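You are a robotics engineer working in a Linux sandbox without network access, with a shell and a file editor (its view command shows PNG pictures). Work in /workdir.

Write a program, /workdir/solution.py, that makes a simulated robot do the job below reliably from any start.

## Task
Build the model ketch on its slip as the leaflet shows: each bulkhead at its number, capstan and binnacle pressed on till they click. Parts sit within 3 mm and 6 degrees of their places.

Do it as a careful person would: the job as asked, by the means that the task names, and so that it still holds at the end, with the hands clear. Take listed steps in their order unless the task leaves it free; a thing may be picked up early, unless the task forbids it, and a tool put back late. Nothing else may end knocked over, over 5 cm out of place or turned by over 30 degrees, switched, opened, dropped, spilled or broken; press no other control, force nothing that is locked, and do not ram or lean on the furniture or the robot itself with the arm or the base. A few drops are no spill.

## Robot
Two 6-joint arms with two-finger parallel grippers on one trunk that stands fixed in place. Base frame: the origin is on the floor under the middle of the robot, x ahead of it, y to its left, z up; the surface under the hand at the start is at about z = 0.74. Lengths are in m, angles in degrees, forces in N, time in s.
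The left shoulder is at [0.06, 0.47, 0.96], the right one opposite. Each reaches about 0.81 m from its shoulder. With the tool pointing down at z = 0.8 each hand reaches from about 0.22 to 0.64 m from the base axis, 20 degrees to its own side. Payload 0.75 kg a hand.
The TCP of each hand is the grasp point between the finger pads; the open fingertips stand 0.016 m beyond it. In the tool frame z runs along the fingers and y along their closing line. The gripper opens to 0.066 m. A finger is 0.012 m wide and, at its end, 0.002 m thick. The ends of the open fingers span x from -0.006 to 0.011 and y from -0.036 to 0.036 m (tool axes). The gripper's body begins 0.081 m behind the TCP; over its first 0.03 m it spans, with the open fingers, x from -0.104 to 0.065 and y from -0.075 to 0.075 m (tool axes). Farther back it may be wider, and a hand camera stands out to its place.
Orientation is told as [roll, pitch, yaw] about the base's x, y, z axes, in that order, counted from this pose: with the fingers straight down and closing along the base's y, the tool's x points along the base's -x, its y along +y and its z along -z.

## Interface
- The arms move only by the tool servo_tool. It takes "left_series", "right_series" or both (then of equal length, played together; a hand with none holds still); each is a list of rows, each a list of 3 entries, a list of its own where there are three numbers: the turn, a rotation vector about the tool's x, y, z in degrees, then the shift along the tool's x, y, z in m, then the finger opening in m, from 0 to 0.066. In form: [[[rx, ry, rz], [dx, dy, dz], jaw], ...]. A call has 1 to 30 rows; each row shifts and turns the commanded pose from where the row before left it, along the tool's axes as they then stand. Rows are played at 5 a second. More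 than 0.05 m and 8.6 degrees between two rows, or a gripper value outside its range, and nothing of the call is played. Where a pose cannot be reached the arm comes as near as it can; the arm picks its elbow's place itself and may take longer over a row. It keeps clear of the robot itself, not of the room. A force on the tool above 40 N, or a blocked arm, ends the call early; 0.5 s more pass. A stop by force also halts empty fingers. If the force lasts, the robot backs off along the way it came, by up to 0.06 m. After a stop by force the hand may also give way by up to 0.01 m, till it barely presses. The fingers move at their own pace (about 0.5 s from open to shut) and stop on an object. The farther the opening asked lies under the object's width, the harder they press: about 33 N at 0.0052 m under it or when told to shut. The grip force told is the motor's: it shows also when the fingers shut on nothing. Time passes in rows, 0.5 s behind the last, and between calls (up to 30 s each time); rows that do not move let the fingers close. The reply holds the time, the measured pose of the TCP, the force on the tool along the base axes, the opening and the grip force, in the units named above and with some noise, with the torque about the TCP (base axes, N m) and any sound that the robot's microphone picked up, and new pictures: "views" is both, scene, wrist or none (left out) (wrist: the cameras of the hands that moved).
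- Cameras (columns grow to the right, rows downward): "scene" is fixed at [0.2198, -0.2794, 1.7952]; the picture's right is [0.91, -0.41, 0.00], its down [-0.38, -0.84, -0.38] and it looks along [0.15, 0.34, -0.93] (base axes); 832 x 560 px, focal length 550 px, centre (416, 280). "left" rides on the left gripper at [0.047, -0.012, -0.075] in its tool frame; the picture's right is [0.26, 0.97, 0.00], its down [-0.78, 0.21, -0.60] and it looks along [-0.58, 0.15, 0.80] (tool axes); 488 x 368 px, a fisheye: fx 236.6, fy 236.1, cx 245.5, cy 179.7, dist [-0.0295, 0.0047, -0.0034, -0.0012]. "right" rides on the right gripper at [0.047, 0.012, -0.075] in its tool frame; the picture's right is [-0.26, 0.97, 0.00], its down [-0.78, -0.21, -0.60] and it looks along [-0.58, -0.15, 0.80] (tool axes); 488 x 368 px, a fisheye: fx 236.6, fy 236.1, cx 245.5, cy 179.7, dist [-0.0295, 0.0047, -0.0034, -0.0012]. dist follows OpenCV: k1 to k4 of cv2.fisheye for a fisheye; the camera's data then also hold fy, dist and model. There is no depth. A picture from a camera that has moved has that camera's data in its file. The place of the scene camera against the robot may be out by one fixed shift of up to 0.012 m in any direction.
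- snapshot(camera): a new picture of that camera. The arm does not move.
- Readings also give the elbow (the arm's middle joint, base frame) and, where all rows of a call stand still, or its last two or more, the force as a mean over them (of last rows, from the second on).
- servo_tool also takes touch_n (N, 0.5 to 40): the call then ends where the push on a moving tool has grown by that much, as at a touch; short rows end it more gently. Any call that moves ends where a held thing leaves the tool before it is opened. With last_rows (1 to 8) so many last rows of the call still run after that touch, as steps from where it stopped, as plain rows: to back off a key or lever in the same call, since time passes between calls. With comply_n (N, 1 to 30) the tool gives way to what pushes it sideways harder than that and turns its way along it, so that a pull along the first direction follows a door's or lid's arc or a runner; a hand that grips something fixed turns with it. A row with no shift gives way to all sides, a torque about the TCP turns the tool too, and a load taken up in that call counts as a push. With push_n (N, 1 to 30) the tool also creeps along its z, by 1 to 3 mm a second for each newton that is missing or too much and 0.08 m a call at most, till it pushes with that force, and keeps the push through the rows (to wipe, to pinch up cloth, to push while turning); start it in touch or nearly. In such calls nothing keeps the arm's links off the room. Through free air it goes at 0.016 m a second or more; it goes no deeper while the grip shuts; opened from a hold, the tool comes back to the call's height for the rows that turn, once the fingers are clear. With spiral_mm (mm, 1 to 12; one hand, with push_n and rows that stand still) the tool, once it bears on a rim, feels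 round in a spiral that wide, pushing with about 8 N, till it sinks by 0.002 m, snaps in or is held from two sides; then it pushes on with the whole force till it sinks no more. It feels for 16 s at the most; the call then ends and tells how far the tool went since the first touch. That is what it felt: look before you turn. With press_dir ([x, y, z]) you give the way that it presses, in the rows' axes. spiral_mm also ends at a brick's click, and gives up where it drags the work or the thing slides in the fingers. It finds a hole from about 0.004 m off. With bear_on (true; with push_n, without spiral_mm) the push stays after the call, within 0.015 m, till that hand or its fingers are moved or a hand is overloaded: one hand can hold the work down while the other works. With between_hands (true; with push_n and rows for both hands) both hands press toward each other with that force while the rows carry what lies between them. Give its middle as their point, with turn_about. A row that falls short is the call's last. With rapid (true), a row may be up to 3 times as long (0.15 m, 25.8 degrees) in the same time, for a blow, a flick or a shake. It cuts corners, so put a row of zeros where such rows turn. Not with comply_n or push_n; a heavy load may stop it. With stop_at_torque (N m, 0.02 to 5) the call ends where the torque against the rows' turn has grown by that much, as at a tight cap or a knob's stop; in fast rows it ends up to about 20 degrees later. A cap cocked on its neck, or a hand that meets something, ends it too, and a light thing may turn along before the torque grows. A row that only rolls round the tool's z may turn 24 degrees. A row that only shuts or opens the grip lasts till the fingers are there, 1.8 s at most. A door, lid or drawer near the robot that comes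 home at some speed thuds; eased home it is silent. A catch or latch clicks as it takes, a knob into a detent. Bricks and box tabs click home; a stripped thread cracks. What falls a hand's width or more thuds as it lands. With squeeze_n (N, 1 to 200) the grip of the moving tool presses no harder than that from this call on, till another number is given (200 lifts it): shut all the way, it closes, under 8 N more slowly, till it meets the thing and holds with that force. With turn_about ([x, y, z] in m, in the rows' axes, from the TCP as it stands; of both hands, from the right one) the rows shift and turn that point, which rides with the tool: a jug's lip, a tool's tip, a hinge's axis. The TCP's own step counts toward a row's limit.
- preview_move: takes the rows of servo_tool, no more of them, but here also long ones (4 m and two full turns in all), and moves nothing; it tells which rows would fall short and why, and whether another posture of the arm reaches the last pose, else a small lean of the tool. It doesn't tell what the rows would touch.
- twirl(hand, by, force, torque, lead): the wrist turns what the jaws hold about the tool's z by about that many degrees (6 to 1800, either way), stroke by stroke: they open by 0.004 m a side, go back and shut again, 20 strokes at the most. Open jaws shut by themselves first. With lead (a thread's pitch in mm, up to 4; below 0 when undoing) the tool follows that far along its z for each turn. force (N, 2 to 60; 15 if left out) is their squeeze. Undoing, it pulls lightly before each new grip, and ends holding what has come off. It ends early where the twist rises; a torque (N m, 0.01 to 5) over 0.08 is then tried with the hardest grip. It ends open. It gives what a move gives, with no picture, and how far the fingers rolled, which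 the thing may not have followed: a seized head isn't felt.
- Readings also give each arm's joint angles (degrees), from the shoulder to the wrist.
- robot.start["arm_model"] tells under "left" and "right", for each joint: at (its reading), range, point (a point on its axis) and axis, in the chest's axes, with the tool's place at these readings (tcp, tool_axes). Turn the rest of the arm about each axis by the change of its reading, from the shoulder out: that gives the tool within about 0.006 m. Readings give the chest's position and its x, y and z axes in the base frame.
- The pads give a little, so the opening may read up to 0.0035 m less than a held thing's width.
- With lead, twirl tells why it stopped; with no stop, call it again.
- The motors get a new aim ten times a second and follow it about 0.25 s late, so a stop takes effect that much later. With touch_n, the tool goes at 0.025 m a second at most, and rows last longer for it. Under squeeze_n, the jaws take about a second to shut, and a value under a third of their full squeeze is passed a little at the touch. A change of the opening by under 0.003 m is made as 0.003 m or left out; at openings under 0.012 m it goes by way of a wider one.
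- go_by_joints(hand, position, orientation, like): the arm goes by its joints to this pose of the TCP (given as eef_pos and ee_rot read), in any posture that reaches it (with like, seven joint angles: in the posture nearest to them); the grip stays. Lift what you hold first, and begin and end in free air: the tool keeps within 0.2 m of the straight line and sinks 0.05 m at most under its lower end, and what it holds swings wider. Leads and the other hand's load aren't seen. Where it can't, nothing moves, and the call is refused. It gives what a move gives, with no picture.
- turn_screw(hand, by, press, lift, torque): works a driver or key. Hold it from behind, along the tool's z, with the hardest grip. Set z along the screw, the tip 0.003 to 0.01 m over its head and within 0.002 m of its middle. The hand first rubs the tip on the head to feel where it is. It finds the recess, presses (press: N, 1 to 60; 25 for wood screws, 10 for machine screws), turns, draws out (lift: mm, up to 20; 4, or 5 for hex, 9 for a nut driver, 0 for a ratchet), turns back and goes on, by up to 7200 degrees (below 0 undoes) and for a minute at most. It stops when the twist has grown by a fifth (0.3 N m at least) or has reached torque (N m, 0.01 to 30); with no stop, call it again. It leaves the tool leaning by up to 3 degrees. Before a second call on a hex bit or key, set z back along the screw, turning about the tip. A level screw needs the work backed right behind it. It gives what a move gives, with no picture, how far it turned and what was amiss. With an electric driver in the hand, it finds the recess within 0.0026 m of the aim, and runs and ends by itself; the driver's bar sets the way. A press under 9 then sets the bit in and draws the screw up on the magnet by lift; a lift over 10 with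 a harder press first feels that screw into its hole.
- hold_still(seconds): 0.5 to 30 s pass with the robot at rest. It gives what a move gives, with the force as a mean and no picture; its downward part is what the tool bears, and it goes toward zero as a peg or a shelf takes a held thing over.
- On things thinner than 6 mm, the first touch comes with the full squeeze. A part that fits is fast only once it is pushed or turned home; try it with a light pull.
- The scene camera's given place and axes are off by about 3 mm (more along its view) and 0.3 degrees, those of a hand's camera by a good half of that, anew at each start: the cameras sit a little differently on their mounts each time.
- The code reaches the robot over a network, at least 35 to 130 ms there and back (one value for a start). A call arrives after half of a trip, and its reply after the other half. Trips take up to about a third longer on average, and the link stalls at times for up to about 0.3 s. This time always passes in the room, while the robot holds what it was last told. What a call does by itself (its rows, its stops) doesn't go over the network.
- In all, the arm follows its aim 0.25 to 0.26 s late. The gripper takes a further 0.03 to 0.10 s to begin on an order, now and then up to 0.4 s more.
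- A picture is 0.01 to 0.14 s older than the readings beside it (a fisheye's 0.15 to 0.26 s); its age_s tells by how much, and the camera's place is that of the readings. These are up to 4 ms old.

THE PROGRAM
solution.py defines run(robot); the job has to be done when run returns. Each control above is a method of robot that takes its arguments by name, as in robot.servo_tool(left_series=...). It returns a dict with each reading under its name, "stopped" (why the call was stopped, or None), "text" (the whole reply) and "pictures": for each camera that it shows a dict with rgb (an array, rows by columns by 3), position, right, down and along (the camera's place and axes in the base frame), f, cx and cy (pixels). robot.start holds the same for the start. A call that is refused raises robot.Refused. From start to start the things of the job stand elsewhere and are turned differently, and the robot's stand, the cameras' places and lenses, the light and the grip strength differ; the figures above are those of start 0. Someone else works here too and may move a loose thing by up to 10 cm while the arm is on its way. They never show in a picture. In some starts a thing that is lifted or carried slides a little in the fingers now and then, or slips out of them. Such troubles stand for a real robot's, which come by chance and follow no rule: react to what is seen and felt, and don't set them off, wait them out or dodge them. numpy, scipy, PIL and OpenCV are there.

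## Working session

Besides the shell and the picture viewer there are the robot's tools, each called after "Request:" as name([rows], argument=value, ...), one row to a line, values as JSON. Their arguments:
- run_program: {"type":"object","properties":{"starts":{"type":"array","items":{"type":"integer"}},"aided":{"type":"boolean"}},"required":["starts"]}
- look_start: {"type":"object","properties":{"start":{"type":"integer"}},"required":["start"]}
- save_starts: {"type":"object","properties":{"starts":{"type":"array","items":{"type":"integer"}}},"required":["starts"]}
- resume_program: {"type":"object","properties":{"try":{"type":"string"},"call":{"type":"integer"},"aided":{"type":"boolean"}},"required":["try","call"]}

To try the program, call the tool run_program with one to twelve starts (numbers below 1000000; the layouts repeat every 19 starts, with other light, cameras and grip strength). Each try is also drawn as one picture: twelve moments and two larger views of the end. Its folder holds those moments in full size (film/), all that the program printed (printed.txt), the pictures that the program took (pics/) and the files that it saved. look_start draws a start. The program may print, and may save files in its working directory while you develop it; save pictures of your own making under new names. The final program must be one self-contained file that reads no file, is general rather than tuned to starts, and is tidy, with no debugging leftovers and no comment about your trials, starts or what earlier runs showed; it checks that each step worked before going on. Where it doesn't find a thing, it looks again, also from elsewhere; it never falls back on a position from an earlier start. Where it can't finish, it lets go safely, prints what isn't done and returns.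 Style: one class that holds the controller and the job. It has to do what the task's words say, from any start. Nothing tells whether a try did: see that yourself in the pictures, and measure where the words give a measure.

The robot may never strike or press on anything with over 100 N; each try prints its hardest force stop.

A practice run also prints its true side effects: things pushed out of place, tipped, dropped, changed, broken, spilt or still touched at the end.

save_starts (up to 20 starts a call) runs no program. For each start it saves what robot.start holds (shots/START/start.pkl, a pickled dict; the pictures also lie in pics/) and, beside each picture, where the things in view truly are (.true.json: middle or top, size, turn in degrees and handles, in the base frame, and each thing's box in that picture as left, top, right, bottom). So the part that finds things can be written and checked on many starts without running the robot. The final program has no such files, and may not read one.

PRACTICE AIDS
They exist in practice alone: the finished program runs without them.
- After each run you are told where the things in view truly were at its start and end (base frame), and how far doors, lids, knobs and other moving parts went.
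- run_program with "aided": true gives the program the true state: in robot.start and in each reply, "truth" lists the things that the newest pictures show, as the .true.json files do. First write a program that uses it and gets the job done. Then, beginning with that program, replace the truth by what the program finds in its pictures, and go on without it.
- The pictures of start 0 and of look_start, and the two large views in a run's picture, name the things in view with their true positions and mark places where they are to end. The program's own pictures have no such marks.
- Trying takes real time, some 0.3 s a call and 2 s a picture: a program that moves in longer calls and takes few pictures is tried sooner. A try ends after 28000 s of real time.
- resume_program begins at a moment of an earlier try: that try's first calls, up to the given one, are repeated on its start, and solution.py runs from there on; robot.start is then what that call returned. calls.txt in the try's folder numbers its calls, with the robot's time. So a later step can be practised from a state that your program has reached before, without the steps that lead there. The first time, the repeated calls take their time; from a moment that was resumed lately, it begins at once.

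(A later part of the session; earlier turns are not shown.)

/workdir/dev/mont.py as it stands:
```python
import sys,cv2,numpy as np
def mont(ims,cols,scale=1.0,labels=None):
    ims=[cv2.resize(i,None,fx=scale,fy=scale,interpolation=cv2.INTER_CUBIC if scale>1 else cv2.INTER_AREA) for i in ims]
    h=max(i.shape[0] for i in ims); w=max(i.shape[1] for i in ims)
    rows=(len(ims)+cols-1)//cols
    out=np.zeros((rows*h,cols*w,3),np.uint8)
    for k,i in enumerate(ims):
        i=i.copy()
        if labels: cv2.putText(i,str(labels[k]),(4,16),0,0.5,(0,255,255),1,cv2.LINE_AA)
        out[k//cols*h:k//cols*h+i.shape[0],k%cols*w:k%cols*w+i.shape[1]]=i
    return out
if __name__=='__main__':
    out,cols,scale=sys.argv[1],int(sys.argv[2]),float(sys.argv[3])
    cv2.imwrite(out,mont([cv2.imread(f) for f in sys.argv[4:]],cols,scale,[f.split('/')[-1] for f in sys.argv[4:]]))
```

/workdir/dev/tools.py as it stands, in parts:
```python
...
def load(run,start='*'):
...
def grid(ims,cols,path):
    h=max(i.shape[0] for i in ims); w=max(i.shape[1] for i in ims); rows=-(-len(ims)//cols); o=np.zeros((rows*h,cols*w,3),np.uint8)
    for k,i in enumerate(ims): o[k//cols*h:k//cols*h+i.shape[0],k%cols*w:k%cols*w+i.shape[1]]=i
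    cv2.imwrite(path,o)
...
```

Request:
run_program(starts=[210,211,212,214,215,217,219,222,223,225,227,228], aided=true)

```text
start 210: the program ran to its end; ended at 1843 s after 836 calls; force stops 0; side effects: none; picture: runs/036_start210/film.png
truly, at the start (base frame, m): keel building slip middle [0.515, 0.043, 0.791], turned -96.0 degrees; bulkhead middle [0.424, 0.389, 0.773], turned 0.0 degrees; bulkhead middle [0.556, 0.388, 0.773], turned 0.0 degrees; bulkhead middle [0.336, 0.39, 0.773], turned 0.0 degrees; bulkhead middle [0.6, 0.388, 0.773], turned 0.0 degrees; bulkhead middle [0.468, 0.389, 0.773], turned 0.0 degrees; bulkhead middle [0.38, 0.39, 0.773], turned 0.0 degrees; bulkhead middle [0.512, 0.388, 0.773], turned 0.0 degrees; ship deck middle [0.46, -0.235, 0.76], turned 2.0 degrees; ship cabin middle [0.302, -0.358, 0.761], turned -25.0 degrees; dinghy middle [0.446, -0.352, 0.756], turned 64.0 degrees; short mast middle [0.551, -0.348, 0.816], turned -88.0 degrees; tall mast middle [0.601, -0.347, 0.841], turned -88.0 degrees; capstan middle [0.499, -0.365, 0.761], turned -122.0 degrees; binnacle middle [0.58, -0.397, 0.753], turned -92.0 degrees; bulkhead board middle [0.468, 0.389, 0.75], turned -90.0 degrees
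truly, at the end (base frame, m): keel building slip middle [0.497, 0.031, 0.791], turned -91.0 degrees; bulkhead middle [0.495, -0.087, 0.801], turned -91.0 degrees; bulkhead middle [0.496, -0.044, 0.801], turned 91.0 degrees; bulkhead middle [0.497, -0.002, 0.801], turned -88.0 degrees; bulkhead middle [0.497, 0.039, 0.801], turned 89.0 degrees; bulkhead middle [0.498, 0.081, 0.801], turned 89.0 degrees; bulkhead middle [0.499, 0.123, 0.801], turned 89.0 degrees; bulkhead middle [0.5, 0.165, 0.801], turned -91.0 degrees; ship deck middle [0.497, 0.032, 0.838], turned -91.0 degrees; ship cabin middle [0.498, 0.067, 0.843], turned -91.0 degrees; dinghy middle [0.497, 0.011, 0.851], turned -92.0 degrees; short mast middle [0.498, 0.102, 0.864], turned -75.0 degrees; tall mast middle [0.496, -0.024, 0.889], turned -46.0 degrees; capstan middle [0.496, -0.065, 0.843], turned 67.0 degrees; binnacle middle [0.499, 0.145, 0.846], turned 56.0 degrees; bulkhead board middle [0.472, 0.389, 0.75], turned -90.0 degrees

start 211: the program ran to its end; ended at 1981 s after 863 calls; force stops 0; side effects: none; picture: runs/036_start211/film.png
truly, at the start (base frame, m): keel building slip middle [0.475, 0.065, 0.791], turned 102.0 degrees; bulkhead middle [0.41, 0.365, 0.773], turned -2.0 degrees; bulkhead middle [0.542, 0.36, 0.773], turned -2.0 degrees; bulkhead middle [0.322, 0.369, 0.773], turned -2.0 degrees; bulkhead middle [0.586, 0.358, 0.773], turned -2.0 degrees; bulkhead middle [0.454, 0.364, 0.773], turned -2.0 degrees; bulkhead middle [0.366, 0.367, 0.773], turned -2.0 degrees; bulkhead middle [0.498, 0.362, 0.773], turned -2.0 degrees; ship deck middle [0.453, -0.242, 0.76], turned 0.0 degrees; ship cabin middle [0.385, -0.372, 0.761], turned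 -160.0 degrees; dinghy middle [0.31, -0.41, 0.753], turned -167.0 degrees; short mast middle [0.54, -0.358, 0.816], turned -90.0 degrees; tall mast middle [0.59, -0.358, 0.841], turned -90.0 degrees; capstan middle [0.452, -0.433, 0.751], turned -5.0 degrees; binnacle middle [0.516, -0.413, 0.749], turned -15.0 degrees; bulkhead board middle [0.454, 0.364, 0.75], turned -92.0 degrees
truly, at the end (base frame, m): keel building slip middle [0.47, 0.078, 0.791], turned 94.0 degrees; bulkhead middle [0.462, 0.194, 0.801], turned -86.0 degrees; bulkhead middle [0.468, 0.11, 0.801], turned -86.0 degrees; bulkhead middle [0.471, 0.069, 0.801], turned 96.0 degrees; bulkhead middle [0.474, 0.027, 0.801], turned -84.0 degrees; bulkhead middle [0.477, -0.015, 0.801], turned -85.0 degrees; bulkhead middle [0.48, -0.057, 0.801], turned 94.0 degrees; ship deck middle [0.47, 0.076, 0.838], turned 94.0 degrees; ship cabin middle [0.472, 0.041, 0.843], turned 94.0 degrees; dinghy middle [0.468, 0.097, 0.851], turned 94.0 degrees; short mast middle [0.475, 0.006, 0.864], turned -41.0 degrees; tall mast middle [0.467, 0.131, 0.889], turned -46.0 degrees; capstan middle [0.463, 0.173, 0.843], turned -80.0 degrees; binnacle middle [0.478, -0.036, 0.846], turned -63.0 degrees; bulkhead board middle [0.457, 0.363, 0.75], turned -92.0 degrees; ship fittings board middle [0.453, -0.29, 0.755], turned -90.0 degrees

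start 212: the program ran to its end; ended at 1776 s after 813 calls; force stops 0; side effects: none; picture: runs/036_start212/film.png
truly, at the start (base frame, m): keel building slip middle [0.509, 0.045, 0.791], turned -88.0 degrees; bulkhead middle [0.427, 0.404, 0.773], turned -11.0 degrees; bulkhead middle [0.556, 0.379, 0.773], turned -11.0 degrees; bulkhead middle [0.34, 0.421, 0.773], turned -11.0 degrees; bulkhead middle [0.599, 0.37, 0.773], turned -11.0 degrees; bulkhead middle [0.47, 0.396, 0.773], turned -11.0 degrees; bulkhead middle [0.383, 0.413, 0.773], turned -11.0 degrees; bulkhead middle [0.513, 0.387, 0.773], turned -11.0 degrees; ship deck middle [0.457, -0.226, 0.76], turned 1.0 degrees; ship cabin middle [0.298, -0.379, 0.761], turned 43.0 degrees; dinghy middle [0.392, -0.341, 0.756], turned -89.0 degrees; short mast middle [0.545, -0.342, 0.816], turned -89.0 degrees; tall mast middle [0.595, -0.341, 0.841], turned -89.0 degrees; capstan middle [0.462, -0.412, 0.753], turned 167.0 degrees; binnacle middle [0.508, -0.415, 0.749], turned -86.0 degrees; ship fittings board middle [0.459, -0.274, 0.755], turned -89.0 degrees
truly, at the end (base frame, m): keel building slip middle [0.517, 0.053, 0.791], turned -90.0 degrees; bulkhead middle [0.517, -0.064, 0.801], turned 90.0 degrees; bulkhead middle [0.517, -0.022, 0.801], turned -90.0 degrees; bulkhead middle [0.517, 0.02, 0.801], turned 90.0 degrees; bulkhead middle [0.517, 0.062, 0.801], turned -90.0 degrees; bulkhead middle [0.517, 0.104, 0.801], turned -90.0 degrees; bulkhead middle [0.518, 0.146, 0.801], turned -90.0 degrees; bulkhead middle [0.518, 0.188, 0.801], turned 90.0 degrees; ship deck middle [0.517, 0.055, 0.838], turned -90.0 degrees; ship cabin middle [0.517, 0.089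, 0.843], turned -90.0 degrees; dinghy middle [0.517, 0.033, 0.851], turned 90.0 degrees; short mast middle [0.518, 0.124, 0.864], turned 45.0 degrees; tall mast middle [0.516, -0.001, 0.889], turned -75.0 degrees; capstan middle [0.517, -0.043, 0.843], turned -27.0 degrees; binnacle middle [0.518, 0.167, 0.846], turned -1.0 degrees; bulkhead board middle [0.466, 0.397, 0.75], turned -101.0 degrees

start 214: the program ran to its end; ended at 2073 s after 930 calls; force stops 0; side effects: none; picture: runs/036_start214/film.png
truly, at the start (base frame, m): keel building slip middle [0.614, 0.097, 0.791], turned -91.0 degrees; bulkhead middle [0.517, 0.43, 0.773], turned 7.0 degrees; bulkhead middle [0.648, 0.447, 0.773], turned 7.0 degrees; bulkhead middle [0.43, 0.418, 0.773], turned 7.0 degrees; bulkhead middle [0.691, 0.452, 0.773], turned 7.0 degrees; bulkhead middle [0.56, 0.435, 0.773], turned 7.0 degrees; bulkhead middle [0.473, 0.424, 0.773], turned 7.0 degrees; bulkhead middle [0.604, 0.441, 0.773], turned 7.0 degrees; ship deck middle [0.556, -0.186, 0.76], turned -1.0 degrees; ship cabin middle [0.377, -0.309, 0.758], turned 157.0 degrees; dinghy middle [0.487, -0.298, 0.756], turned -91.0 degrees; short mast middle [0.64, -0.304, 0.816], turned -91.0 degrees; tall mast middle [0.69, -0.305, 0.841], turned -91.0 degrees; capstan middle [0.557, -0.369, 0.751], turned 1.0 degrees; binnacle middle [0.608, -0.351, 0.753], turned -79.0 degrees; ship fittings board middle [0.557, -0.234, 0.755], turned -91.0 degrees
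truly, at the end (base frame, m): keel building slip middle [0.596, 0.102, 0.791], turned -92.0 degrees; bulkhead middle [0.601, 0.237, 0.801], turned -92.0 degrees; ship deck middle [0.596, 0.104, 0.838], turned -92.0 degrees; ship cabin middle [0.597, 0.139, 0.843], turned 88.0 degrees; dinghy middle [0.595, 0.084, 0.851], turned -92.0 degrees; short mast middle [0.598, 0.174, 0.864], turned -20.0 degrees; tall mast middle [0.593, 0.048, 0.889], turned -48.0 degrees; capstan middle [0.592, 0.006, 0.843], turned 163.0 degrees; binnacle middle [0.6, 0.216, 0.846], turned -161.0 degrees; bulkhead board middle [0.559, 0.435, 0.75], turned -82.0 degrees

start 215: the program ran to its end; ended at 1908 s after 847 calls; force stops 0; side effects: none; picture: runs/036_start215/film.png
truly, at the start (base frame, m): keel building slip middle [0.499, 0.03, 0.791], turned -87.0 degrees; bulkhead middle [0.442, 0.375, 0.773], turned 0.0 degrees; bulkhead middle [0.574, 0.375, 0.773], turned 0.0 degrees; bulkhead middle [0.354, 0.375, 0.773], turned 0.0 degrees; bulkhead middle [0.618, 0.375, 0.773], turned 0.0 degrees; bulkhead middle [0.486, 0.375, 0.773], turned 0.0 degrees; bulkhead middle [0.398, 0.375, 0.773], turned 0.0 degrees; bulkhead middle [0.53, 0.375, 0.773], turned 0.0 degrees; ship deck middle [0.45, -0.248, 0.76], turned -1.0 degrees; ship cabin middle [0.277, -0.394, 0.759], turned -50.0 degrees; dinghy middle [0.382, -0.409, 0.755], turned -72.0 degrees; short mast middle [0.536, -0.365, 0.816], turned -91.0 degrees; tall mast middle [0.586, -0.366, 0.841], turned -91.0 degrees; capstan middle [0.433, -0.38, 0.761], turned -91.0 degrees; binnacle middle [0.605, -0.414, 0.753], turned -61.0 degrees; ship fittings board middle [0.452, -0.296, 0.755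], turned -91.0 degrees
truly, at the end (base frame, m): keel building slip middle [0.5, 0.035, 0.791], turned -89.0 degrees; bulkhead middle [0.503, -0.082, 0.801], turned -89.0 degrees; bulkhead middle [0.502, -0.04, 0.801], turned 91.0 degrees; bulkhead middle [0.501, 0.002, 0.801], turned -88.0 degrees; bulkhead middle [0.5, 0.044, 0.801], turned 91.0 degrees; bulkhead middle [0.499, 0.086, 0.801], turned 91.0 degrees; bulkhead middle [0.499, 0.128, 0.801], turned 91.0 degrees; bulkhead middle [0.498, 0.17, 0.801], turned -89.0 degrees; ship deck middle [0.501, 0.037, 0.838], turned -89.0 degrees; ship cabin middle [0.5, 0.071, 0.843], turned -89.0 degrees; dinghy middle [0.501, 0.015, 0.851], turned -89.0 degrees; short mast middle [0.499, 0.106, 0.864], turned 46.0 degrees; tall mast middle [0.501, -0.019, 0.889], turned -49.0 degrees; capstan middle [0.502, -0.061, 0.843], turned 21.0 degrees; binnacle middle [0.498, 0.149, 0.846], turned -2.0 degrees; bulkhead board middle [0.484, 0.375, 0.75], turned -90.0 degrees

start 217: the program ran to its end; ended at 1864 s after 852 calls; force stops 0; side effects: none; picture: runs/036_start217/film.png
truly, at the start (base frame, m): keel building slip middle [0.462, 0.099, 0.791], turned -74.0 degrees; bulkhead middle [0.413, 0.443, 0.773], turned 5.0 degrees; bulkhead middle [0.544, 0.454, 0.773], turned 5.0 degrees; bulkhead middle [0.325, 0.436, 0.773], turned 5.0 degrees; bulkhead middle [0.588, 0.458, 0.773], turned 5.0 degrees; bulkhead middle [0.457, 0.447, 0.773], turned 5.0 degrees; bulkhead middle [0.369, 0.439, 0.773], turned 5.0 degrees; bulkhead middle [0.501, 0.45, 0.773], turned 5.0 degrees; ship deck middle [0.453, -0.192, 0.76], turned 0.0 degrees; ship cabin middle [0.305, -0.354, 0.76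], turned -22.0 degrees; dinghy middle [0.38, -0.294, 0.756], turned 93.0 degrees; short mast middle [0.54, -0.308, 0.816], turned -90.0 degrees; tall mast middle [0.59, -0.308, 0.841], turned -90.0 degrees; capstan middle [0.411, -0.38, 0.751], turned 12.0 degrees; ship fittings board middle [0.455, -0.24, 0.755], turned -90.0 degrees; bulkhead board middle [0.457, 0.447, 0.75], turned -85.0 degrees
truly, at the end (base frame, m): keel building slip middle [0.447, 0.085, 0.791], turned -75.0 degrees; bulkhead middle [0.477, -0.027, 0.801], turned -75.0 degrees; bulkhead middle [0.467, 0.013, 0.801], turned 105.0 degrees; bulkhead middle [0.456, 0.054, 0.801], turned -74.0 degrees; bulkhead middle [0.445, 0.094, 0.801], turned -75.0 degrees; bulkhead middle [0.413, 0.216, 0.801], turned 105.0 degrees; ship deck middle [0.447, 0.088, 0.838], turned -75.0 degrees; ship cabin middle [0.438, 0.122, 0.843], turned -75.0 degrees; dinghy middle [0.452, 0.068, 0.851], turned -75.0 degrees; short mast middle [0.429, 0.155, 0.864], turned -97.0 degrees; tall mast middle [0.461, 0.033, 0.889], turned -33.0 degrees; capstan middle [0.472, -0.007, 0.843], turned -158.0 degrees; binnacle middle [0.418, 0.196, 0.846], turned -86.0 degrees; bulkhead board middle [0.454, 0.446, 0.75], turned -85.0 degrees; ship fittings board middle [0.455, -0.24, 0.755], turned -90.0 degrees

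start 219: the program ran to its end; ended at 1859 s after 866 calls; force stops 0; side effects: none; picture: runs/036_start219/film.png
truly, at the start (base frame, m): keel building slip middle [0.539, 0.085, 0.791], turned -81.0 degrees; bulkhead middle [0.489, 0.427, 0.773], turned 2.0 degrees; bulkhead middle [0.621, 0.432, 0.773], turned 2.0 degrees; bulkhead middle [0.401, 0.423, 0.773], turned 2.0 degrees; bulkhead middle [0.665, 0.434, 0.773], turned 2.0 degrees; bulkhead middle [0.533, 0.429, 0.773], turned 2.0 degrees; bulkhead middle [0.445, 0.425, 0.773], turned 2.0 degrees; bulkhead middle [0.577, 0.43, 0.773], turned 2.0 degrees; ship deck middle [0.505, -0.213, 0.76], turned 4.0 degrees; ship cabin middle [0.367, -0.357, 0.761], turned 77.0 degrees; dinghy middle [0.557, -0.359, 0.756], turned 120.0 degrees; short mast middle [0.6, -0.323, 0.816], turned -86.0 degrees; tall mast middle [0.65, -0.319, 0.841], turned -86.0 degrees; capstan middle [0.451, -0.338, 0.761], turned 138.0 degrees; binnacle middle [0.494, -0.342, 0.757], turned -34.0 degrees; bulkhead board middle [0.533, 0.429, 0.75], turned -88.0 degrees
truly, at the end (base frame, m): keel building slip middle [0.529, 0.082, 0.791], turned -88.0 degrees; bulkhead middle [0.533, -0.035, 0.801], turned 92.0 degrees; bulkhead middle [0.532, 0.007, 0.801], turned 92.0 degrees; bulkhead middle [0.53, 0.049, 0.801], turned -88.0 degrees; bulkhead middle [0.529, 0.09, 0.801], turned -88.0 degrees; bulkhead middle [0.528, 0.132, 0.801], turned 92.0 degrees; bulkhead middle [0.526, 0.174, 0.801], turned 92.0 degrees; bulkhead middle [0.525, 0.216, 0.801], turned -88.0 degrees; ship deck middle [0.529, 0.083, 0.838], turned -88.0 degrees; ship cabin middle [0.528, 0.118, 0.843], turned -87.0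 degrees; dinghy middle [0.53, 0.062, 0.851], turned 92.0 degrees; short mast middle [0.527, 0.153, 0.864], turned 47.0 degrees; tall mast middle [0.531, 0.027, 0.889], turned -43.0 degrees; capstan middle [0.532, -0.014, 0.843], turned 78.0 degrees; binnacle middle [0.526, 0.196, 0.846], turned 66.0 degrees; bulkhead board middle [0.532, 0.43, 0.75], turned -87.0 degrees

start 222: the program ran to its end; ended at 1531 s after 560 calls; force stops 0; side effects: ship deck on the floor; picture: runs/036_start222/film.png
truly, at the start (base frame, m): keel building slip middle [0.53, 0.114, 0.791], turned -75.0 degrees; bulkhead middle [0.468, 0.423, 0.773], turned 9.0 degrees; bulkhead middle [0.599, 0.443, 0.773], turned 9.0 degrees; bulkhead middle [0.382, 0.409, 0.773], turned 9.0 degrees; bulkhead middle [0.642, 0.45, 0.773], turned 9.0 degrees; bulkhead middle [0.512, 0.43, 0.773], turned 9.0 degrees; bulkhead middle [0.425, 0.416, 0.773], turned 9.0 degrees; bulkhead middle [0.555, 0.436, 0.773], turned 9.0 degrees; ship deck middle [0.479, -0.164, 0.76], turned 1.0 degrees; ship cabin middle [0.339, -0.338, 0.758], turned 85.0 degrees; dinghy middle [0.415, -0.279, 0.756], turned -89.0 degrees; short mast middle [0.568, -0.278, 0.816], turned -89.0 degrees; tall mast middle [0.618, -0.277, 0.841], turned -89.0 degrees; capstan middle [0.465, -0.358, 0.753], turned -77.0 degrees; binnacle middle [0.54, -0.325, 0.755], turned -74.0 degrees; ship fittings board middle [0.482, -0.212, 0.755], turned -89.0 degrees
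truly, at the end (base frame, m): keel building slip middle [0.524, 0.113, 0.791], turned -74.0 degrees; bulkhead middle [0.555, 0.0, 0.801], turned -74.0 degrees; bulkhead middle [0.544, 0.041, 0.801], turned 108.0 degrees; bulkhead middle [0.532, 0.081, 0.801], turned -75.0 degrees; bulkhead middle [0.521, 0.121, 0.801], turned 105.0 degrees; bulkhead middle [0.51, 0.162, 0.801], turned -72.0 degrees; bulkhead middle [0.498, 0.202, 0.801], turned 106.0 degrees; bulkhead middle [0.487, 0.243, 0.801], turned -74.0 degrees; ship deck middle [0.163, 0.226, 0.038], turned 152.0 degrees; ship cabin middle [0.359, -0.389, 0.753], turned 122.0 degrees; dinghy middle [0.415, -0.279, 0.756], turned -89.0 degrees; short mast middle [0.568, -0.278, 0.816], turned -89.0 degrees; tall mast middle [0.618, -0.277, 0.841], turned -89.0 degrees; capstan middle [0.465, -0.358, 0.753], turned -77.0 degrees; binnacle middle [0.54, -0.325, 0.755], turned -74.0 degrees; bulkhead board middle [0.514, 0.429, 0.75], turned -81.0 degrees

start 223: the program ran to its end; ended at 1901 s after 851 calls; force stops 0; side effects: none; picture: runs/036_start223/film.png
truly, at the start (base frame, m): keel building slip middle [0.483, 0.048, 0.791], turned -67.0 degrees; bulkhead middle [0.427, 0.362, 0.773], turned -1.0 degrees; bulkhead middle [0.559, 0.361, 0.773], turned -1.0 degrees; bulkhead middle [0.339, 0.363, 0.773], turned -1.0 degrees; bulkhead middle [0.603, 0.361, 0.773], turned -1.0 degrees; bulkhead middle [0.471, 0.362, 0.773], turned -1.0 degrees; bulkhead middle [0.383, 0.362, 0.773], turned -1.0 degrees; bulkhead middle [0.515, 0.361, 0.773], turned -1.0 degrees; ship deck middle [0.453, -0.242, 0.76], turned 0.0 degrees; ship cabin middle [0.277, -0.381, 0.758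], turned -157.0 degrees; dinghy middle [0.387, -0.356, 0.756], turned -90.0 degrees; short mast middle [0.54, -0.358, 0.816], turned -90.0 degrees; tall mast middle [0.59, -0.358, 0.841], turned -90.0 degrees; capstan middle [0.332, -0.431, 0.751], turned -14.0 degrees; binnacle middle [0.455, -0.324, 0.757], turned -179.0 degrees; bulkhead board middle [0.471, 0.362, 0.75], turned -91.0 degrees
truly, at the end (base frame, m): keel building slip middle [0.491, 0.048, 0.791], turned -77.0 degrees; bulkhead middle [0.516, -0.066, 0.801], turned -77.0 degrees; bulkhead middle [0.507, -0.025, 0.801], turned 104.0 degrees; bulkhead middle [0.498, 0.016, 0.801], turned -75.0 degrees; bulkhead middle [0.489, 0.057, 0.801], turned 104.0 degrees; bulkhead middle [0.48, 0.098, 0.801], turned 103.0 degrees; bulkhead middle [0.471, 0.139, 0.801], turned -77.0 degrees; bulkhead middle [0.461, 0.18, 0.801], turned -77.0 degrees; ship deck middle [0.49, 0.051, 0.838], turned -77.0 degrees; ship cabin middle [0.482, 0.085, 0.843], turned 103.0 degrees; dinghy middle [0.495, 0.03, 0.851], turned 103.0 degrees; short mast middle [0.475, 0.119, 0.864], turned -62.0 degrees; tall mast middle [0.503, -0.004, 0.889], turned -35.0 degrees; capstan middle [0.512, -0.045, 0.843], turned -110.0 degrees; binnacle middle [0.466, 0.16, 0.846], turned -61.0 degrees; bulkhead board middle [0.472, 0.362, 0.75], turned -91.0 degrees

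start 225: the program ran to its end; ended at 2092 s after 941 calls; force stops 0; side effects: none; picture: runs/036_start225/film.png
truly, at the start (base frame, m): keel building slip middle [0.52, 0.087, 0.791], turned -100.0 degrees; bulkhead middle [0.458, 0.439, 0.773], turned -5.0 degrees; bulkhead middle [0.59, 0.428, 0.773], turned -5.0 degrees; bulkhead middle [0.37, 0.446, 0.773], turned -5.0 degrees; bulkhead middle [0.633, 0.424, 0.773], turned -5.0 degrees; bulkhead middle [0.502, 0.435, 0.773], turned -5.0 degrees; bulkhead middle [0.414, 0.443, 0.773], turned -5.0 degrees; bulkhead middle [0.546, 0.431, 0.773], turned -5.0 degrees; ship deck middle [0.503, -0.192, 0.76], turned 0.0 degrees; ship cabin middle [0.373, -0.336, 0.761], turned 22.0 degrees; dinghy middle [0.55, -0.345, 0.756], turned -171.0 degrees; short mast middle [0.59, -0.308, 0.816], turned -90.0 degrees; tall mast middle [0.64, -0.308, 0.841], turned -90.0 degrees; capstan middle [0.44, -0.38, 0.751], turned 174.0 degrees; binnacle middle [0.463, -0.295, 0.757], turned -157.0 degrees; bulkhead board middle [0.502, 0.435, 0.75], turned -95.0 degrees
truly, at the end (base frame, m): keel building slip middle [0.513, 0.09, 0.791], turned -95.0 degrees; bulkhead middle [0.502, -0.026, 0.801], turned 85.0 degrees; bulkhead middle [0.506, 0.016, 0.801], turned -95.0 degrees; bulkhead middle [0.51, 0.057, 0.801], turned 87.0 degrees; bulkhead middle [0.514, 0.099, 0.801], turned 87.0 degrees; bulkhead middle [0.517, 0.141, 0.801], turned -95.0 degrees; bulkhead middle [0.525, 0.225, 0.801], turned 85.0 degrees; ship deck middle [0.513, 0.092, 0.838], turned -95.0 degrees; ship cabin middle [0.516, 0.127, 0.843], turned -95.0 degrees; dinghy middle [0.511, 0.071, 0.851], turned -95.0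 degrees; short mast middle [0.519, 0.162, 0.864], turned -32.0 degrees; tall mast middle [0.508, 0.037, 0.889], turned 40.0 degrees; capstan middle [0.504, -0.005, 0.843], turned 89.0 degrees; binnacle middle [0.523, 0.204, 0.846], turned -155.0 degrees; bulkhead board middle [0.504, 0.435, 0.75], turned -95.0 degrees

start 227: the program did not end by itself; ended at 128 s after 35 calls; force stops 0; side effects: none; picture: runs/036_start227/film.png
truly, at the start (base frame, m): keel building slip middle [0.422, 0.064, 0.791], turned -113.0 degrees; bulkhead middle [0.377, 0.398, 0.773], turned -4.0 degrees; bulkhead middle [0.509, 0.39, 0.773], turned -4.0 degrees; bulkhead middle [0.289, 0.404, 0.773], turned -4.0 degrees; bulkhead middle [0.553, 0.387, 0.773], turned -4.0 degrees; bulkhead middle [0.421, 0.395, 0.773], turned -4.0 degrees; bulkhead middle [0.333, 0.401, 0.773], turned -4.0 degrees; bulkhead middle [0.465, 0.392, 0.773], turned -4.0 degrees; ship deck middle [0.378, -0.227, 0.76], turned 4.0 degrees; ship cabin middle [0.259, -0.39, 0.761], turned -82.0 degrees; dinghy middle [0.294, -0.328, 0.756], turned -144.0 degrees; short mast middle [0.473, -0.336, 0.816], turned -86.0 degrees; tall mast middle [0.523, -0.333, 0.841], turned -86.0 degrees; capstan middle [0.396, -0.362, 0.761], turned -173.0 degrees; binnacle middle [0.581, -0.333, 0.749], turned -124.0 degrees; ship fittings board middle [0.384, -0.274, 0.755], turned -86.0 degrees
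truly, at the end (base frame, m): keel building slip middle [0.422, 0.064, 0.791], turned -113.0 degrees; bulkhead middle [0.377, 0.398, 0.773], turned -4.0 degrees; bulkhead middle [0.509, 0.39, 0.773], turned -4.0 degrees; bulkhead middle [0.289, 0.404, 0.773], turned -4.0 degrees; bulkhead middle [0.553, 0.387, 0.773], turned -4.0 degrees; bulkhead middle [0.421, 0.395, 0.773], turned -4.0 degrees; bulkhead middle [0.333, 0.401, 0.773], turned -4.0 degrees; bulkhead middle [0.465, 0.392, 0.773], turned -4.0 degrees; ship deck middle [0.378, -0.227, 0.76], turned 4.0 degrees; ship cabin middle [0.259, -0.39, 0.761], turned -82.0 degrees; dinghy middle [0.294, -0.328, 0.756], turned -144.0 degrees; short mast middle [0.473, -0.336, 0.816], turned -86.0 degrees; tall mast middle [0.523, -0.333, 0.841], turned -86.0 degrees; capstan middle [0.396, -0.362, 0.761], turned -173.0 degrees; binnacle middle [0.581, -0.333, 0.749], turned -124.0 degrees; bulkhead board middle [0.421, 0.395, 0.75], turned -94.0 degrees

start 228: the program ran to its end; ended at 1730 s after 757 calls; force stops 0; side effects: none; picture: runs/036_start228/film.png
truly, at the start (base frame, m): keel building slip middle [0.552, 0.097, 0.791], turned -87.0 degrees; bulkhead middle [0.426, 0.439, 0.773], turned -2.0 degrees; bulkhead middle [0.558, 0.435, 0.773], turned -2.0 degrees; bulkhead middle [0.338, 0.442, 0.773], turned -2.0 degrees; bulkhead middle [0.602, 0.433, 0.773], turned -2.0 degrees; bulkhead middle [0.47, 0.438, 0.773], turned -2.0 degrees; bulkhead middle [0.382, 0.44, 0.773], turned -2.0 degrees; bulkhead middle [0.514, 0.436, 0.773], turned -2.0 degrees; ship deck middle [0.453, -0.192, 0.76], turned 0.0 degrees; ship cabin middle [0.274, -0.288, 0.758], turned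 -47.0 degrees; dinghy middle [0.629, -0.266, 0.753], turned -90.0 degrees; short mast middle [0.54, -0.308, 0.816], turned -90.0 degrees; tall mast middle [0.59, -0.308, 0.841], turned -90.0 degrees; capstan middle [0.437, -0.324, 0.761], turned -90.0 degrees; binnacle middle [0.485, -0.292, 0.764], turned -90.0 degrees; ship fittings board middle [0.455, -0.24, 0.755], turned -90.0 degrees
truly, at the end (base frame, m): keel building slip middle [0.535, 0.089, 0.791], turned -90.0 degrees; bulkhead middle [0.534, -0.028, 0.801], turned -90.0 degrees; bulkhead middle [0.534, 0.014, 0.801], turned 90.0 degrees; bulkhead middle [0.535, 0.056, 0.801], turned -88.0 degrees; bulkhead middle [0.535, 0.098, 0.801], turned 90.0 degrees; bulkhead middle [0.535, 0.14, 0.801], turned 90.0 degrees; bulkhead middle [0.535, 0.182, 0.801], turned 90.0 degrees; bulkhead middle [0.535, 0.224, 0.801], turned -90.0 degrees; ship deck middle [0.535, 0.091, 0.838], turned -90.0 degrees; ship cabin middle [0.534, 0.125, 0.843], turned -90.0 degrees; dinghy middle [0.679, -0.307, 0.748], turned -46.0 degrees; short mast middle [0.54, -0.308, 0.816], turned -90.0 degrees; tall mast middle [0.59, -0.308, 0.841], turned -90.0 degrees; capstan middle [0.534, -0.007, 0.843], turned -156.0 degrees; binnacle middle [0.535, 0.203, 0.846], turned -135.0 degrees; bulkhead board middle [0.468, 0.438, 0.75], turned -92.0 degrees
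```

```bash
cd /workdir; python3 dev/lg.py 036 | cut -c1-1500; echo; tail -5 runs/036_start227/log.txt; tail -5 runs/036_start227/steps.txt; grep -v '^$' runs/036_start227/printed.txt | tail; ls runs/036_start227; tail -3 runs/036_start227/calls.txt | cut -c1-200; grep -c "heard: snap" runs/036_start*/log.txt | tr '\n' ' '
```

```text
== 210 S40 B1+61 B2+51 B3+46 B4+54 B5+52 B6+51 B7+49 DECK+73 [511]FF [-0.1 3.5 10.7] q3 94 [539]press_on CAPST+83 [573]hand_over BINNA+58 CABIN+48 DINGH+40 SHORT+52 TALL +41 [836]UNDONE [] [836]calls 836 pictures 142 sim 1843 real 2755 cpu 309
== 211 S42 B1+62 B2+52 B3+51 B4+52 B5+50 B6+47 B7+52 [463]FF [0.6 2. 15. ] q3 65 DECK+85 [545]press_on CAPST+74 [578]hand_over [619]press_on BINNA+70 CABIN+39 DINGH+42 SHORT+49 [772]TROUBLE ('the tall mast is not where it was') [779]found tall mast (0.589 -0.359 0.748 y-0 t0) [1. -0.9 0.9] 2s TALL +54 [863]UNDONE [] [863]calls 863 pictures 146 sim 1981 real 2770 cpu 273
== 212 S43 B1+65 B2+47 B3+51 B4+50 B5+50 B6+52 B7+50 DECK+80 [531]press_on CAPST+65 [563]hand_over BINNA+50 CABIN+39 DINGH+40 SHORT+49 TALL +44 [813]UNDONE [] [813]calls 813 pictures 135 sim 1776 real 2566 cpu 267
== 214 S41 B1+65 B2+50 B3+58 [214]drag rack B4+64 B5+50 B6+46 B7+49 [432]drag rack [480]put_down [500]found deck (0.453 -0.202 0.748 y-179 t0) [-2.1 -1.5 -0.5] 4s DECK+117 CAPST+64 [615]hand_over [657]press_on BINNA+72 CABIN+62 DINGH+41 SHORT+45 TALL +44 [930]UNDONE [] [930]calls 930 pictures 158 sim 2073 real 2845 cpu 258
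== 215 S40 B1+65 B2+51 B3+47 B4+63 B5+48 B6+50 B7+49 DECK+78 [530]press_on CAPST+59 [563]hand_over BINNA+56 CABIN+38 DINGH+42 SHORT+49 [772]FF [2.4 0.1 32.9] q3 96 TALL +73 [847]UNDONE [] [847]calls 847 pictures 141 sim 1908 real 2836 cpu 287
== 217 S42 B1+71 B2+61 B3+49 B4+58 B5+50 B6+49 B7+46 DECK+60 [538]press_on CAPST+70(1.7mm 0.0d) [567]hand_over [609]press_on BINNA+74 CABIN+52 DINGH+41 SHORT+45 TALL +48 [852]UNDONE [] [852]calls 852 pictures 144 sim 1864 real 2665 cpu 266
== 219 S38 B1+65 B2+52 B3+48 [203]drag rack B4+64 B5+48 B6+50 B7+48 [418]drag rack DECK+98 [551]press_on CAPST+62 [583]hand_over BINNA+51 CABIN+45 DINGH+48 SHORT+60 TALL +49 [866]UNDONE [] [866]calls 866 pictures 145 sim 1858 real 2606 cpu 238
== 222 S40 B1+64 B2+50 B3+57 B4+58 B5+49 B6+46 B7+48 [447]put_down [448]REPLY servo_tool stopped in row 6 (right hand): the held thing left the tool; the commanded pose is  [448]TROUBLE ('the right arm stopped short: stopped in row 6 (right hand): the held thing left the tool;  [453]examine deck (0.606 0.444 0.748 y30 t0) [457]examine deck (0.564 0.433 0.748 y178 t0) [462]examine deck (0.572 0.407 0.748 y-163 t0) [485]examine deck (0.604 0.427 0.748 y-167 t0) [491]examine deck (0.565 0.428 0.748 y179 t0) [495]examine deck (0.605 0.447 0.748 y31 t0) [499]TROUBLE ('the deck is nowhere to be seen') [501]examine deck (0.603 0.426 0.748 y-172 t0) [506]examine deck (0.561 0.440 0.748 y-177 t0) [510]examine deck (0.618 0.433 0.748 y17 t0) [523]examine deck (0.407 0.282 0.748 y-171 t0) [531]examine deck (0.604 0.427 0.748 y-167 t0) [537]examine deck (0.607 0.444 0.748 y30 t0) [541]examine deck (0.561 0.440 0.748 y-177 t0) [545]TROUBLE ('the deck is nowhere to be seen') [545]FAILED deck [192.5 287. 42.3] [-0.2 0.1 -85.4] sim 1483 cpu 239 [560]UNDONE ['the deck is not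 in its place', 'the capstan is not in its place', 'the binnacle is not in i [560]calls 560 pictures 122 sim 1531 real 2164 cpu 241
== 223 S44 B1+61 B2+52 B3+50 B4+50 B5+54 B6+62 B7+52 DECK+80 [546]press_on CAPST+61 [606]press_on BINNA+58 CABIN+50 DINGH+39 SHORT+43 TALL +44 [851]UNDONE [] [851]calls 851 pictures 144 sim 1901 real 2652 cpu 240
== 225 S44 B1+73 B2+49 B3+51 B4+47 B5+47 B6+47 B7+48 DECK+92 [540]FF [1.4 2.1 11.4] q3 91 [558]FF [2. 4. 11.2] q3 91 [559]TROUBLE ('the capstan did not go in') [590]press_on CAPST+111 [619]hand_over [660]press_on BINNA+72 CABIN+40 [733]put_down [747]examine dinghy (0.369 -0.431 0.766 y155 t0) [753]found dinghy (0.370 -0.440 0.741 y151 t0) [-1.1 1.7 1. ] 4s DINGH+78 SHORT+49 TALL +57 [941]UNDONE [] [941]calls 941 pictures 158 sim 2092 real 2885 cpu 297
== 227 [24]examine capstan (0.403 -0.359 0.771 y-44 t0) [29]found capstan (0.400 -0.363 0.749 y139 t0) [3.9 -0.5 1.2] 4s [29]examine binnacle (0.563 -0.338 0.758 y55 t90) [34]found binnacle (0.595 -0.321 0.751 y-34 t90) [5.3 -1.2 1.9] 5s [34]examine cabin (0.264 -0.392 0.747 y165 t0)
== 228 S44 B1+62 B2+51 B3+48 B4+51 B5+50 B6+53 B7+50 DECK+77 [528]press_on CAPST+64 [593]press_on BINNA+63 CABIN+39 [662]TROUBLE ('the fingers missed the dinghy') [668]examine dinghy (0.647 -0.271 0.766 y-9 t0) [675]found dinghy (0.657 -0.272 0.742 y168 t1) [1.5 8.1 1.8] 5s [684]TROUBLE ('the fingers missed the dinghy') [689]examine dinghy (0.671 -0.297 0.766 y-50 t0) [695]found dinghy (0.682 -0.298 0.742 y-49 t6) [2.6 8.8 2.2] 6s [695]TROUBLE ('no way to take the dinghy') [698]examine dinghy (0.671 -0.297 0.766 y-49 t0) [703]found dinghy (0.682 -0.298 0.742 y-49 t7) [2.2 8.9 1.9] 6s [703]TROUBLE ('no way to take the dinghy') [703]FAILED dinghy [361.2 -368.7 -101.7] [-1.6 -6.7 38. ] sim 1583 cpu 222 [757]UNDONE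 ['the dinghy is not in its place', 'the short mast is not in its place', 'the tall mast is no [757]calls 757 pictures 125 sim 1730 real 2399 cpu 227

[24] examine rec capstan rec (0.403 -0.359 0.771 y-44 t0)
[29] found capstan (0.400 -0.363 0.749 y139 t0) [ 3.9 -0.5  1.2] 4s
[29] examine rec binnacle rec (0.563 -0.338 0.758 y55 t90)
[34] found binnacle (0.595 -0.321 0.751 y-34 t90) [ 5.3 -1.2  1.9] 5s
[34] examine rec cabin rec (0.264 -0.392 0.747 y165 t0)
[34]    see right binnacle 0.71/108 ok 0.2mm 0.3deg
[34] found binnacle (0.595 -0.321 0.751 y-34 t90) [ 5.3 -1.2  1.9] 5s
[34] examine rec cabin rec (0.264 -0.392 0.747 y165 t0)
[34] look arr [cabin] []
[34] travel right arr
calls.txt
film
film.png
log.txt
pics
printed.txt
solution.py
steps.txt
33 117.1 s servo_tool
34 117.2 s snapshot
35 128.0 s servo_tool
runs/036_start210/log.txt:2 runs/036_start211/log.txt:2 runs/036_start212/log.txt:2 runs/036_start214/log.txt:2 runs/036_start215/log.txt:2 runs/036_start217/log.txt:2 runs/036_start219/log.txt:2 runs/036_start222/log.txt:0 runs/036_start223/log.txt:2 runs/036_start225/log.txt:2 runs/036_start227/log.txt:0 runs/036_start228/log.txt:2 
```

```bash
cd /workdir && grep -n -A45 'MOUNTED bulkhead 7' runs/036_start222/log.txt | cut -c1-230 | head -40; awk -F'[][]' '$2>=425 && $2<=449' runs/036_start222/steps.txt | cut -c1-170 | grep -v plan_ | head -60
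```

```text
46:[412] MOUNTED bulkhead 7 [0.1 0.1 0.2] [ 0.2  0.  -0.2] sim 870 cpu 115
47-[417] review 5 []
48-[417] == checkpoint review417
49-[417] == checkpoint deck
50-[417] plan_carry deck -> [None inf] 0.0s
51-[417] plan_stand slip list -> (0.327 0.111 0.740 y-89 t0) 0.9s
52-[417] drag slip (0.327 0.111 0.740 y-89 t0)
53-[431] plan_carry deck -> [[right 0 49] 5.83] 0.1s
54-[431] plan_stand slip list -> None 0.5s
55-[447] plan_relay right deck (0.018 -0.008 0.023 y90 t34) 0.04 arr -> [(0.482 -0.155 0.748 y-90 t0) 2.12] 0.4s
56-[447] plan_detour right deck (0.018 -0.008 0.023 y90 t34) 0.04 -> [fn right deck (0.482 -0.155 0.748 y-90 t0)] 1.3s
57-[447] put_down right deck (0.482 -0.155 0.748 y-90 t0)
58-[448] REPLY servo_tool stopped in row 6 (right hand): the held thing left the tool; the commanded pose is now the measured one ['heard: thud', 'stopped in row 6 (right hand): the held thing left the tool; the commanded pose is 
59-[448] TROUBLE RuntimeError('the right arm stopped short: stopped in row 6 (right hand): the held thing left the tool; the commanded pose is now the measured one')
60-[453] examine rec deck rec (0.606 0.444 0.748 y30 t0)
61-[457] examine rec deck rec (0.564 0.433 0.748 y178 t0)
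62-[462] examine rec deck rec (0.572 0.407 0.748 y-163 t0)
63-[478] verify deck
64-[485] examine rec deck rec (0.604 0.427 0.748 y-167 t0)
65-[491] examine rec deck rec (0.565 0.428 0.748 y179 t0)
66-[495] examine rec deck rec (0.605 0.447 0.748 y31 t0)
67-[499] TROUBLE LookupError('the deck is nowhere to be seen')
68-[501] examine rec deck rec (0.603 0.426 0.748 y-172 t0)
69-[506] examine rec deck rec (0.561 0.440 0.748 y-177 t0)
70-[510] examine rec deck rec (0.618 0.433 0.748 y17 t0)
71-[523] examine rec deck rec (0.407 0.282 0.748 y-171 t0)
72-[531] examine rec deck rec (0.604 0.427 0.748 y-167 t0)
73-[537] examine rec deck rec (0.607 0.444 0.748 y30 t0)
74-[541] examine rec deck rec (0.561 0.440 0.748 y-177 t0)
75-[545] TROUBLE LookupError('the deck is nowhere to be seen')
76-[545] FAILED deck [192.5 287.   42.3] [ -0.2   0.1 -85.4] sim 1483 cpu 239
77-[545] home slip [-198.5    4.6  -16.3] [ 1.7 -3.7 -0.2]
78-[545] drag slip (0.531 0.110 0.740 y-75 t0)
79-[560] UNDONE ['the deck is not in its place', 'the capstan is not in its place', 'the binnacle is not in its place', 'the cabin is not in its place', 'the dinghy is not in its place', 'the short mast is not in its place', 'the 
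80-[560] calls 560 pictures 122 sim 1531 real 2164 cpu 241
[425]       step [-0.3 -0.4 -1. ] [-0.1  0.   0.1] lag -1.8 F [1.4, -1.6, 4.7] w 19.8
[427] withdraw left
[431]    see left slip 0.79/342 ok 1.1mm 0.9deg
[431] take right deck 0 49
[431] travel right (0.488 -0.165 0.825 y92 t34)
[433]    see right board 0.95/98 ok 1.7mm 0.3deg
[433]    see right deck 0.88/183 ok 14.5mm 1.4deg
[435]       step [-2.  -1.1 10.8] [-0.4  0.3  0. ] lag -0.4 F [-6.4, -1.5, 4.6] w 52.1
[436]       step [-1.5 -1.3  6.2] [-0.5  0.5 -0.1] lag -1.0 F [-9.3, -3.9, 2.8] w 52.1
[437]       step [-0.8 -0.8  2.1] [-0.4  0.5 -0.1] lag -1.0 F [-9.5, -4.3, 4.1] w 52.1
[438]       step [-0.  -0.6 -1.1] [-0.4  0.5 -0.1] lag -1.7 F [-8.8, -3.4, 3.7] w 52.1
[440] fit right deck (0.000 0.000 0.000 y0 t0)
[440] travel right (0.324 0.096 0.900 y-1 t35)
[440] travel left arr
[444] travel left arr
[447]    see left slip 0.68/331 ok 0.5mm 0.1deg
[447]    see right slip 0.00/0 BAD 0.0mm 0.0deg
[447] see_held right deck [rec rec]
[447]    see left deck 0.92/172 ok 1.6mm 1.3deg
[447]    see right deck 0.68/218 ok 1.2mm 0.4deg
[447] put_down right deck (0.482 -0.155 0.748 y-90 t0)
[447] travel right (0.474 -0.173 0.811 y-0 t34)
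[448] REPLY servo_tool stopped in row 6 (right hand): the held thing left the tool; the commanded pose is now the measured one ['heard: thud', 'stopped in row 6 (right ha
[448] TROUBLE RuntimeError('the right arm stopped short: stopped in row 6 (right hand): the held thing left the tool; the commanded pose is now the measured one')
[448] recover
[449] overview
[449] travel left arr
```

```bash
cd /workdir && sed -n '445,450p' runs/036_start222/calls.txt; grep REPLY runs/036_start222/log.txt | cut -c1-500; sed -n '100,135p' runs/036_start212/calls.txt | awk '{printf "%s:%.1f ", substr($4,1,4), $2-p; p=$2}'; echo; sed -n '100,135p' runs/033_start100/calls.txt | awk '{printf "%s:%.1f ", substr($4,1,4), $2-p; p=$2}'; echo; ls runs/036_start222/film; cd dev; python3 - <<'E'
from tools import *
V=load(36,222); vs=[v for v in V if 431<=v.n<=453]
print([(v.n,v.cam) for v in vs])
ims=[cv2.resize(v.rgb[:,:,::-1],(610,460)) for v in vs]
grid(ims[:6],3,'../v/a.png')
E
```

```text
445 1030.9 s servo_tool
446 1031.3 s snapshot
447 1031.8 s snapshot
448 1051.0 s servo_tool
449 1052.0 s servo_tool
450 1057.9 s servo_tool
[448] REPLY servo_tool stopped in row 6 (right hand): the held thing left the tool; the commanded pose is now the measured one ['heard: thud', 'stopped in row 6 (right hand): the held thing left the tool; the commanded pose is now the measured one']
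serv:293.0 serv:1.1 serv:1.0 serv:1.0 serv:1.2 serv:1.4 serv:2.6 snap:0.2 snap:0.3 serv:6.6 serv:1.4 snap:0.2 serv:3.9 serv:1.1 serv:1.0 serv:1.0 serv:1.0 serv:0.9 serv:1.3 serv:3.7 serv:4.9 serv:3.4 snap:0.2 snap:0.3 serv:4.4 serv:0.9 serv:0.9 serv:1.0 serv:0.9 serv:0.9 serv:0.9 serv:1.0 snap:0.2 snap:0.3 serv:3.1 serv:1.0 
serv:249.1 serv:0.7 serv:0.8 serv:0.8 serv:0.9 serv:0.8 serv:0.7 serv:2.1 serv:2.4 snap:0.0 snap:0.1 serv:8.9 serv:1.6 snap:0.0 serv:2.8 serv:0.7 serv:0.8 serv:0.8 serv:0.8 serv:1.1 serv:3.6 serv:1.6 serv:2.4 serv:1.2 snap:0.1 serv:5.5 snap:0.1 serv:2.7 serv:0.8 serv:0.7 serv:0.8 serv:0.8 serv:1.2 serv:1.7 serv:2.1 serv:2.4 
00_0s.png
01_53s.png
02_86s.png
03_212s.png
04_311s.png
05_443s.png
06_548s.png
07_754s.png
08_1051s.png
09_1271s.png
10_1355s.png
11_1531s.png
[(431, 'left'), (433, 'right'), (446, 'left'), (447, 'right'), (453, 'scene')]
```

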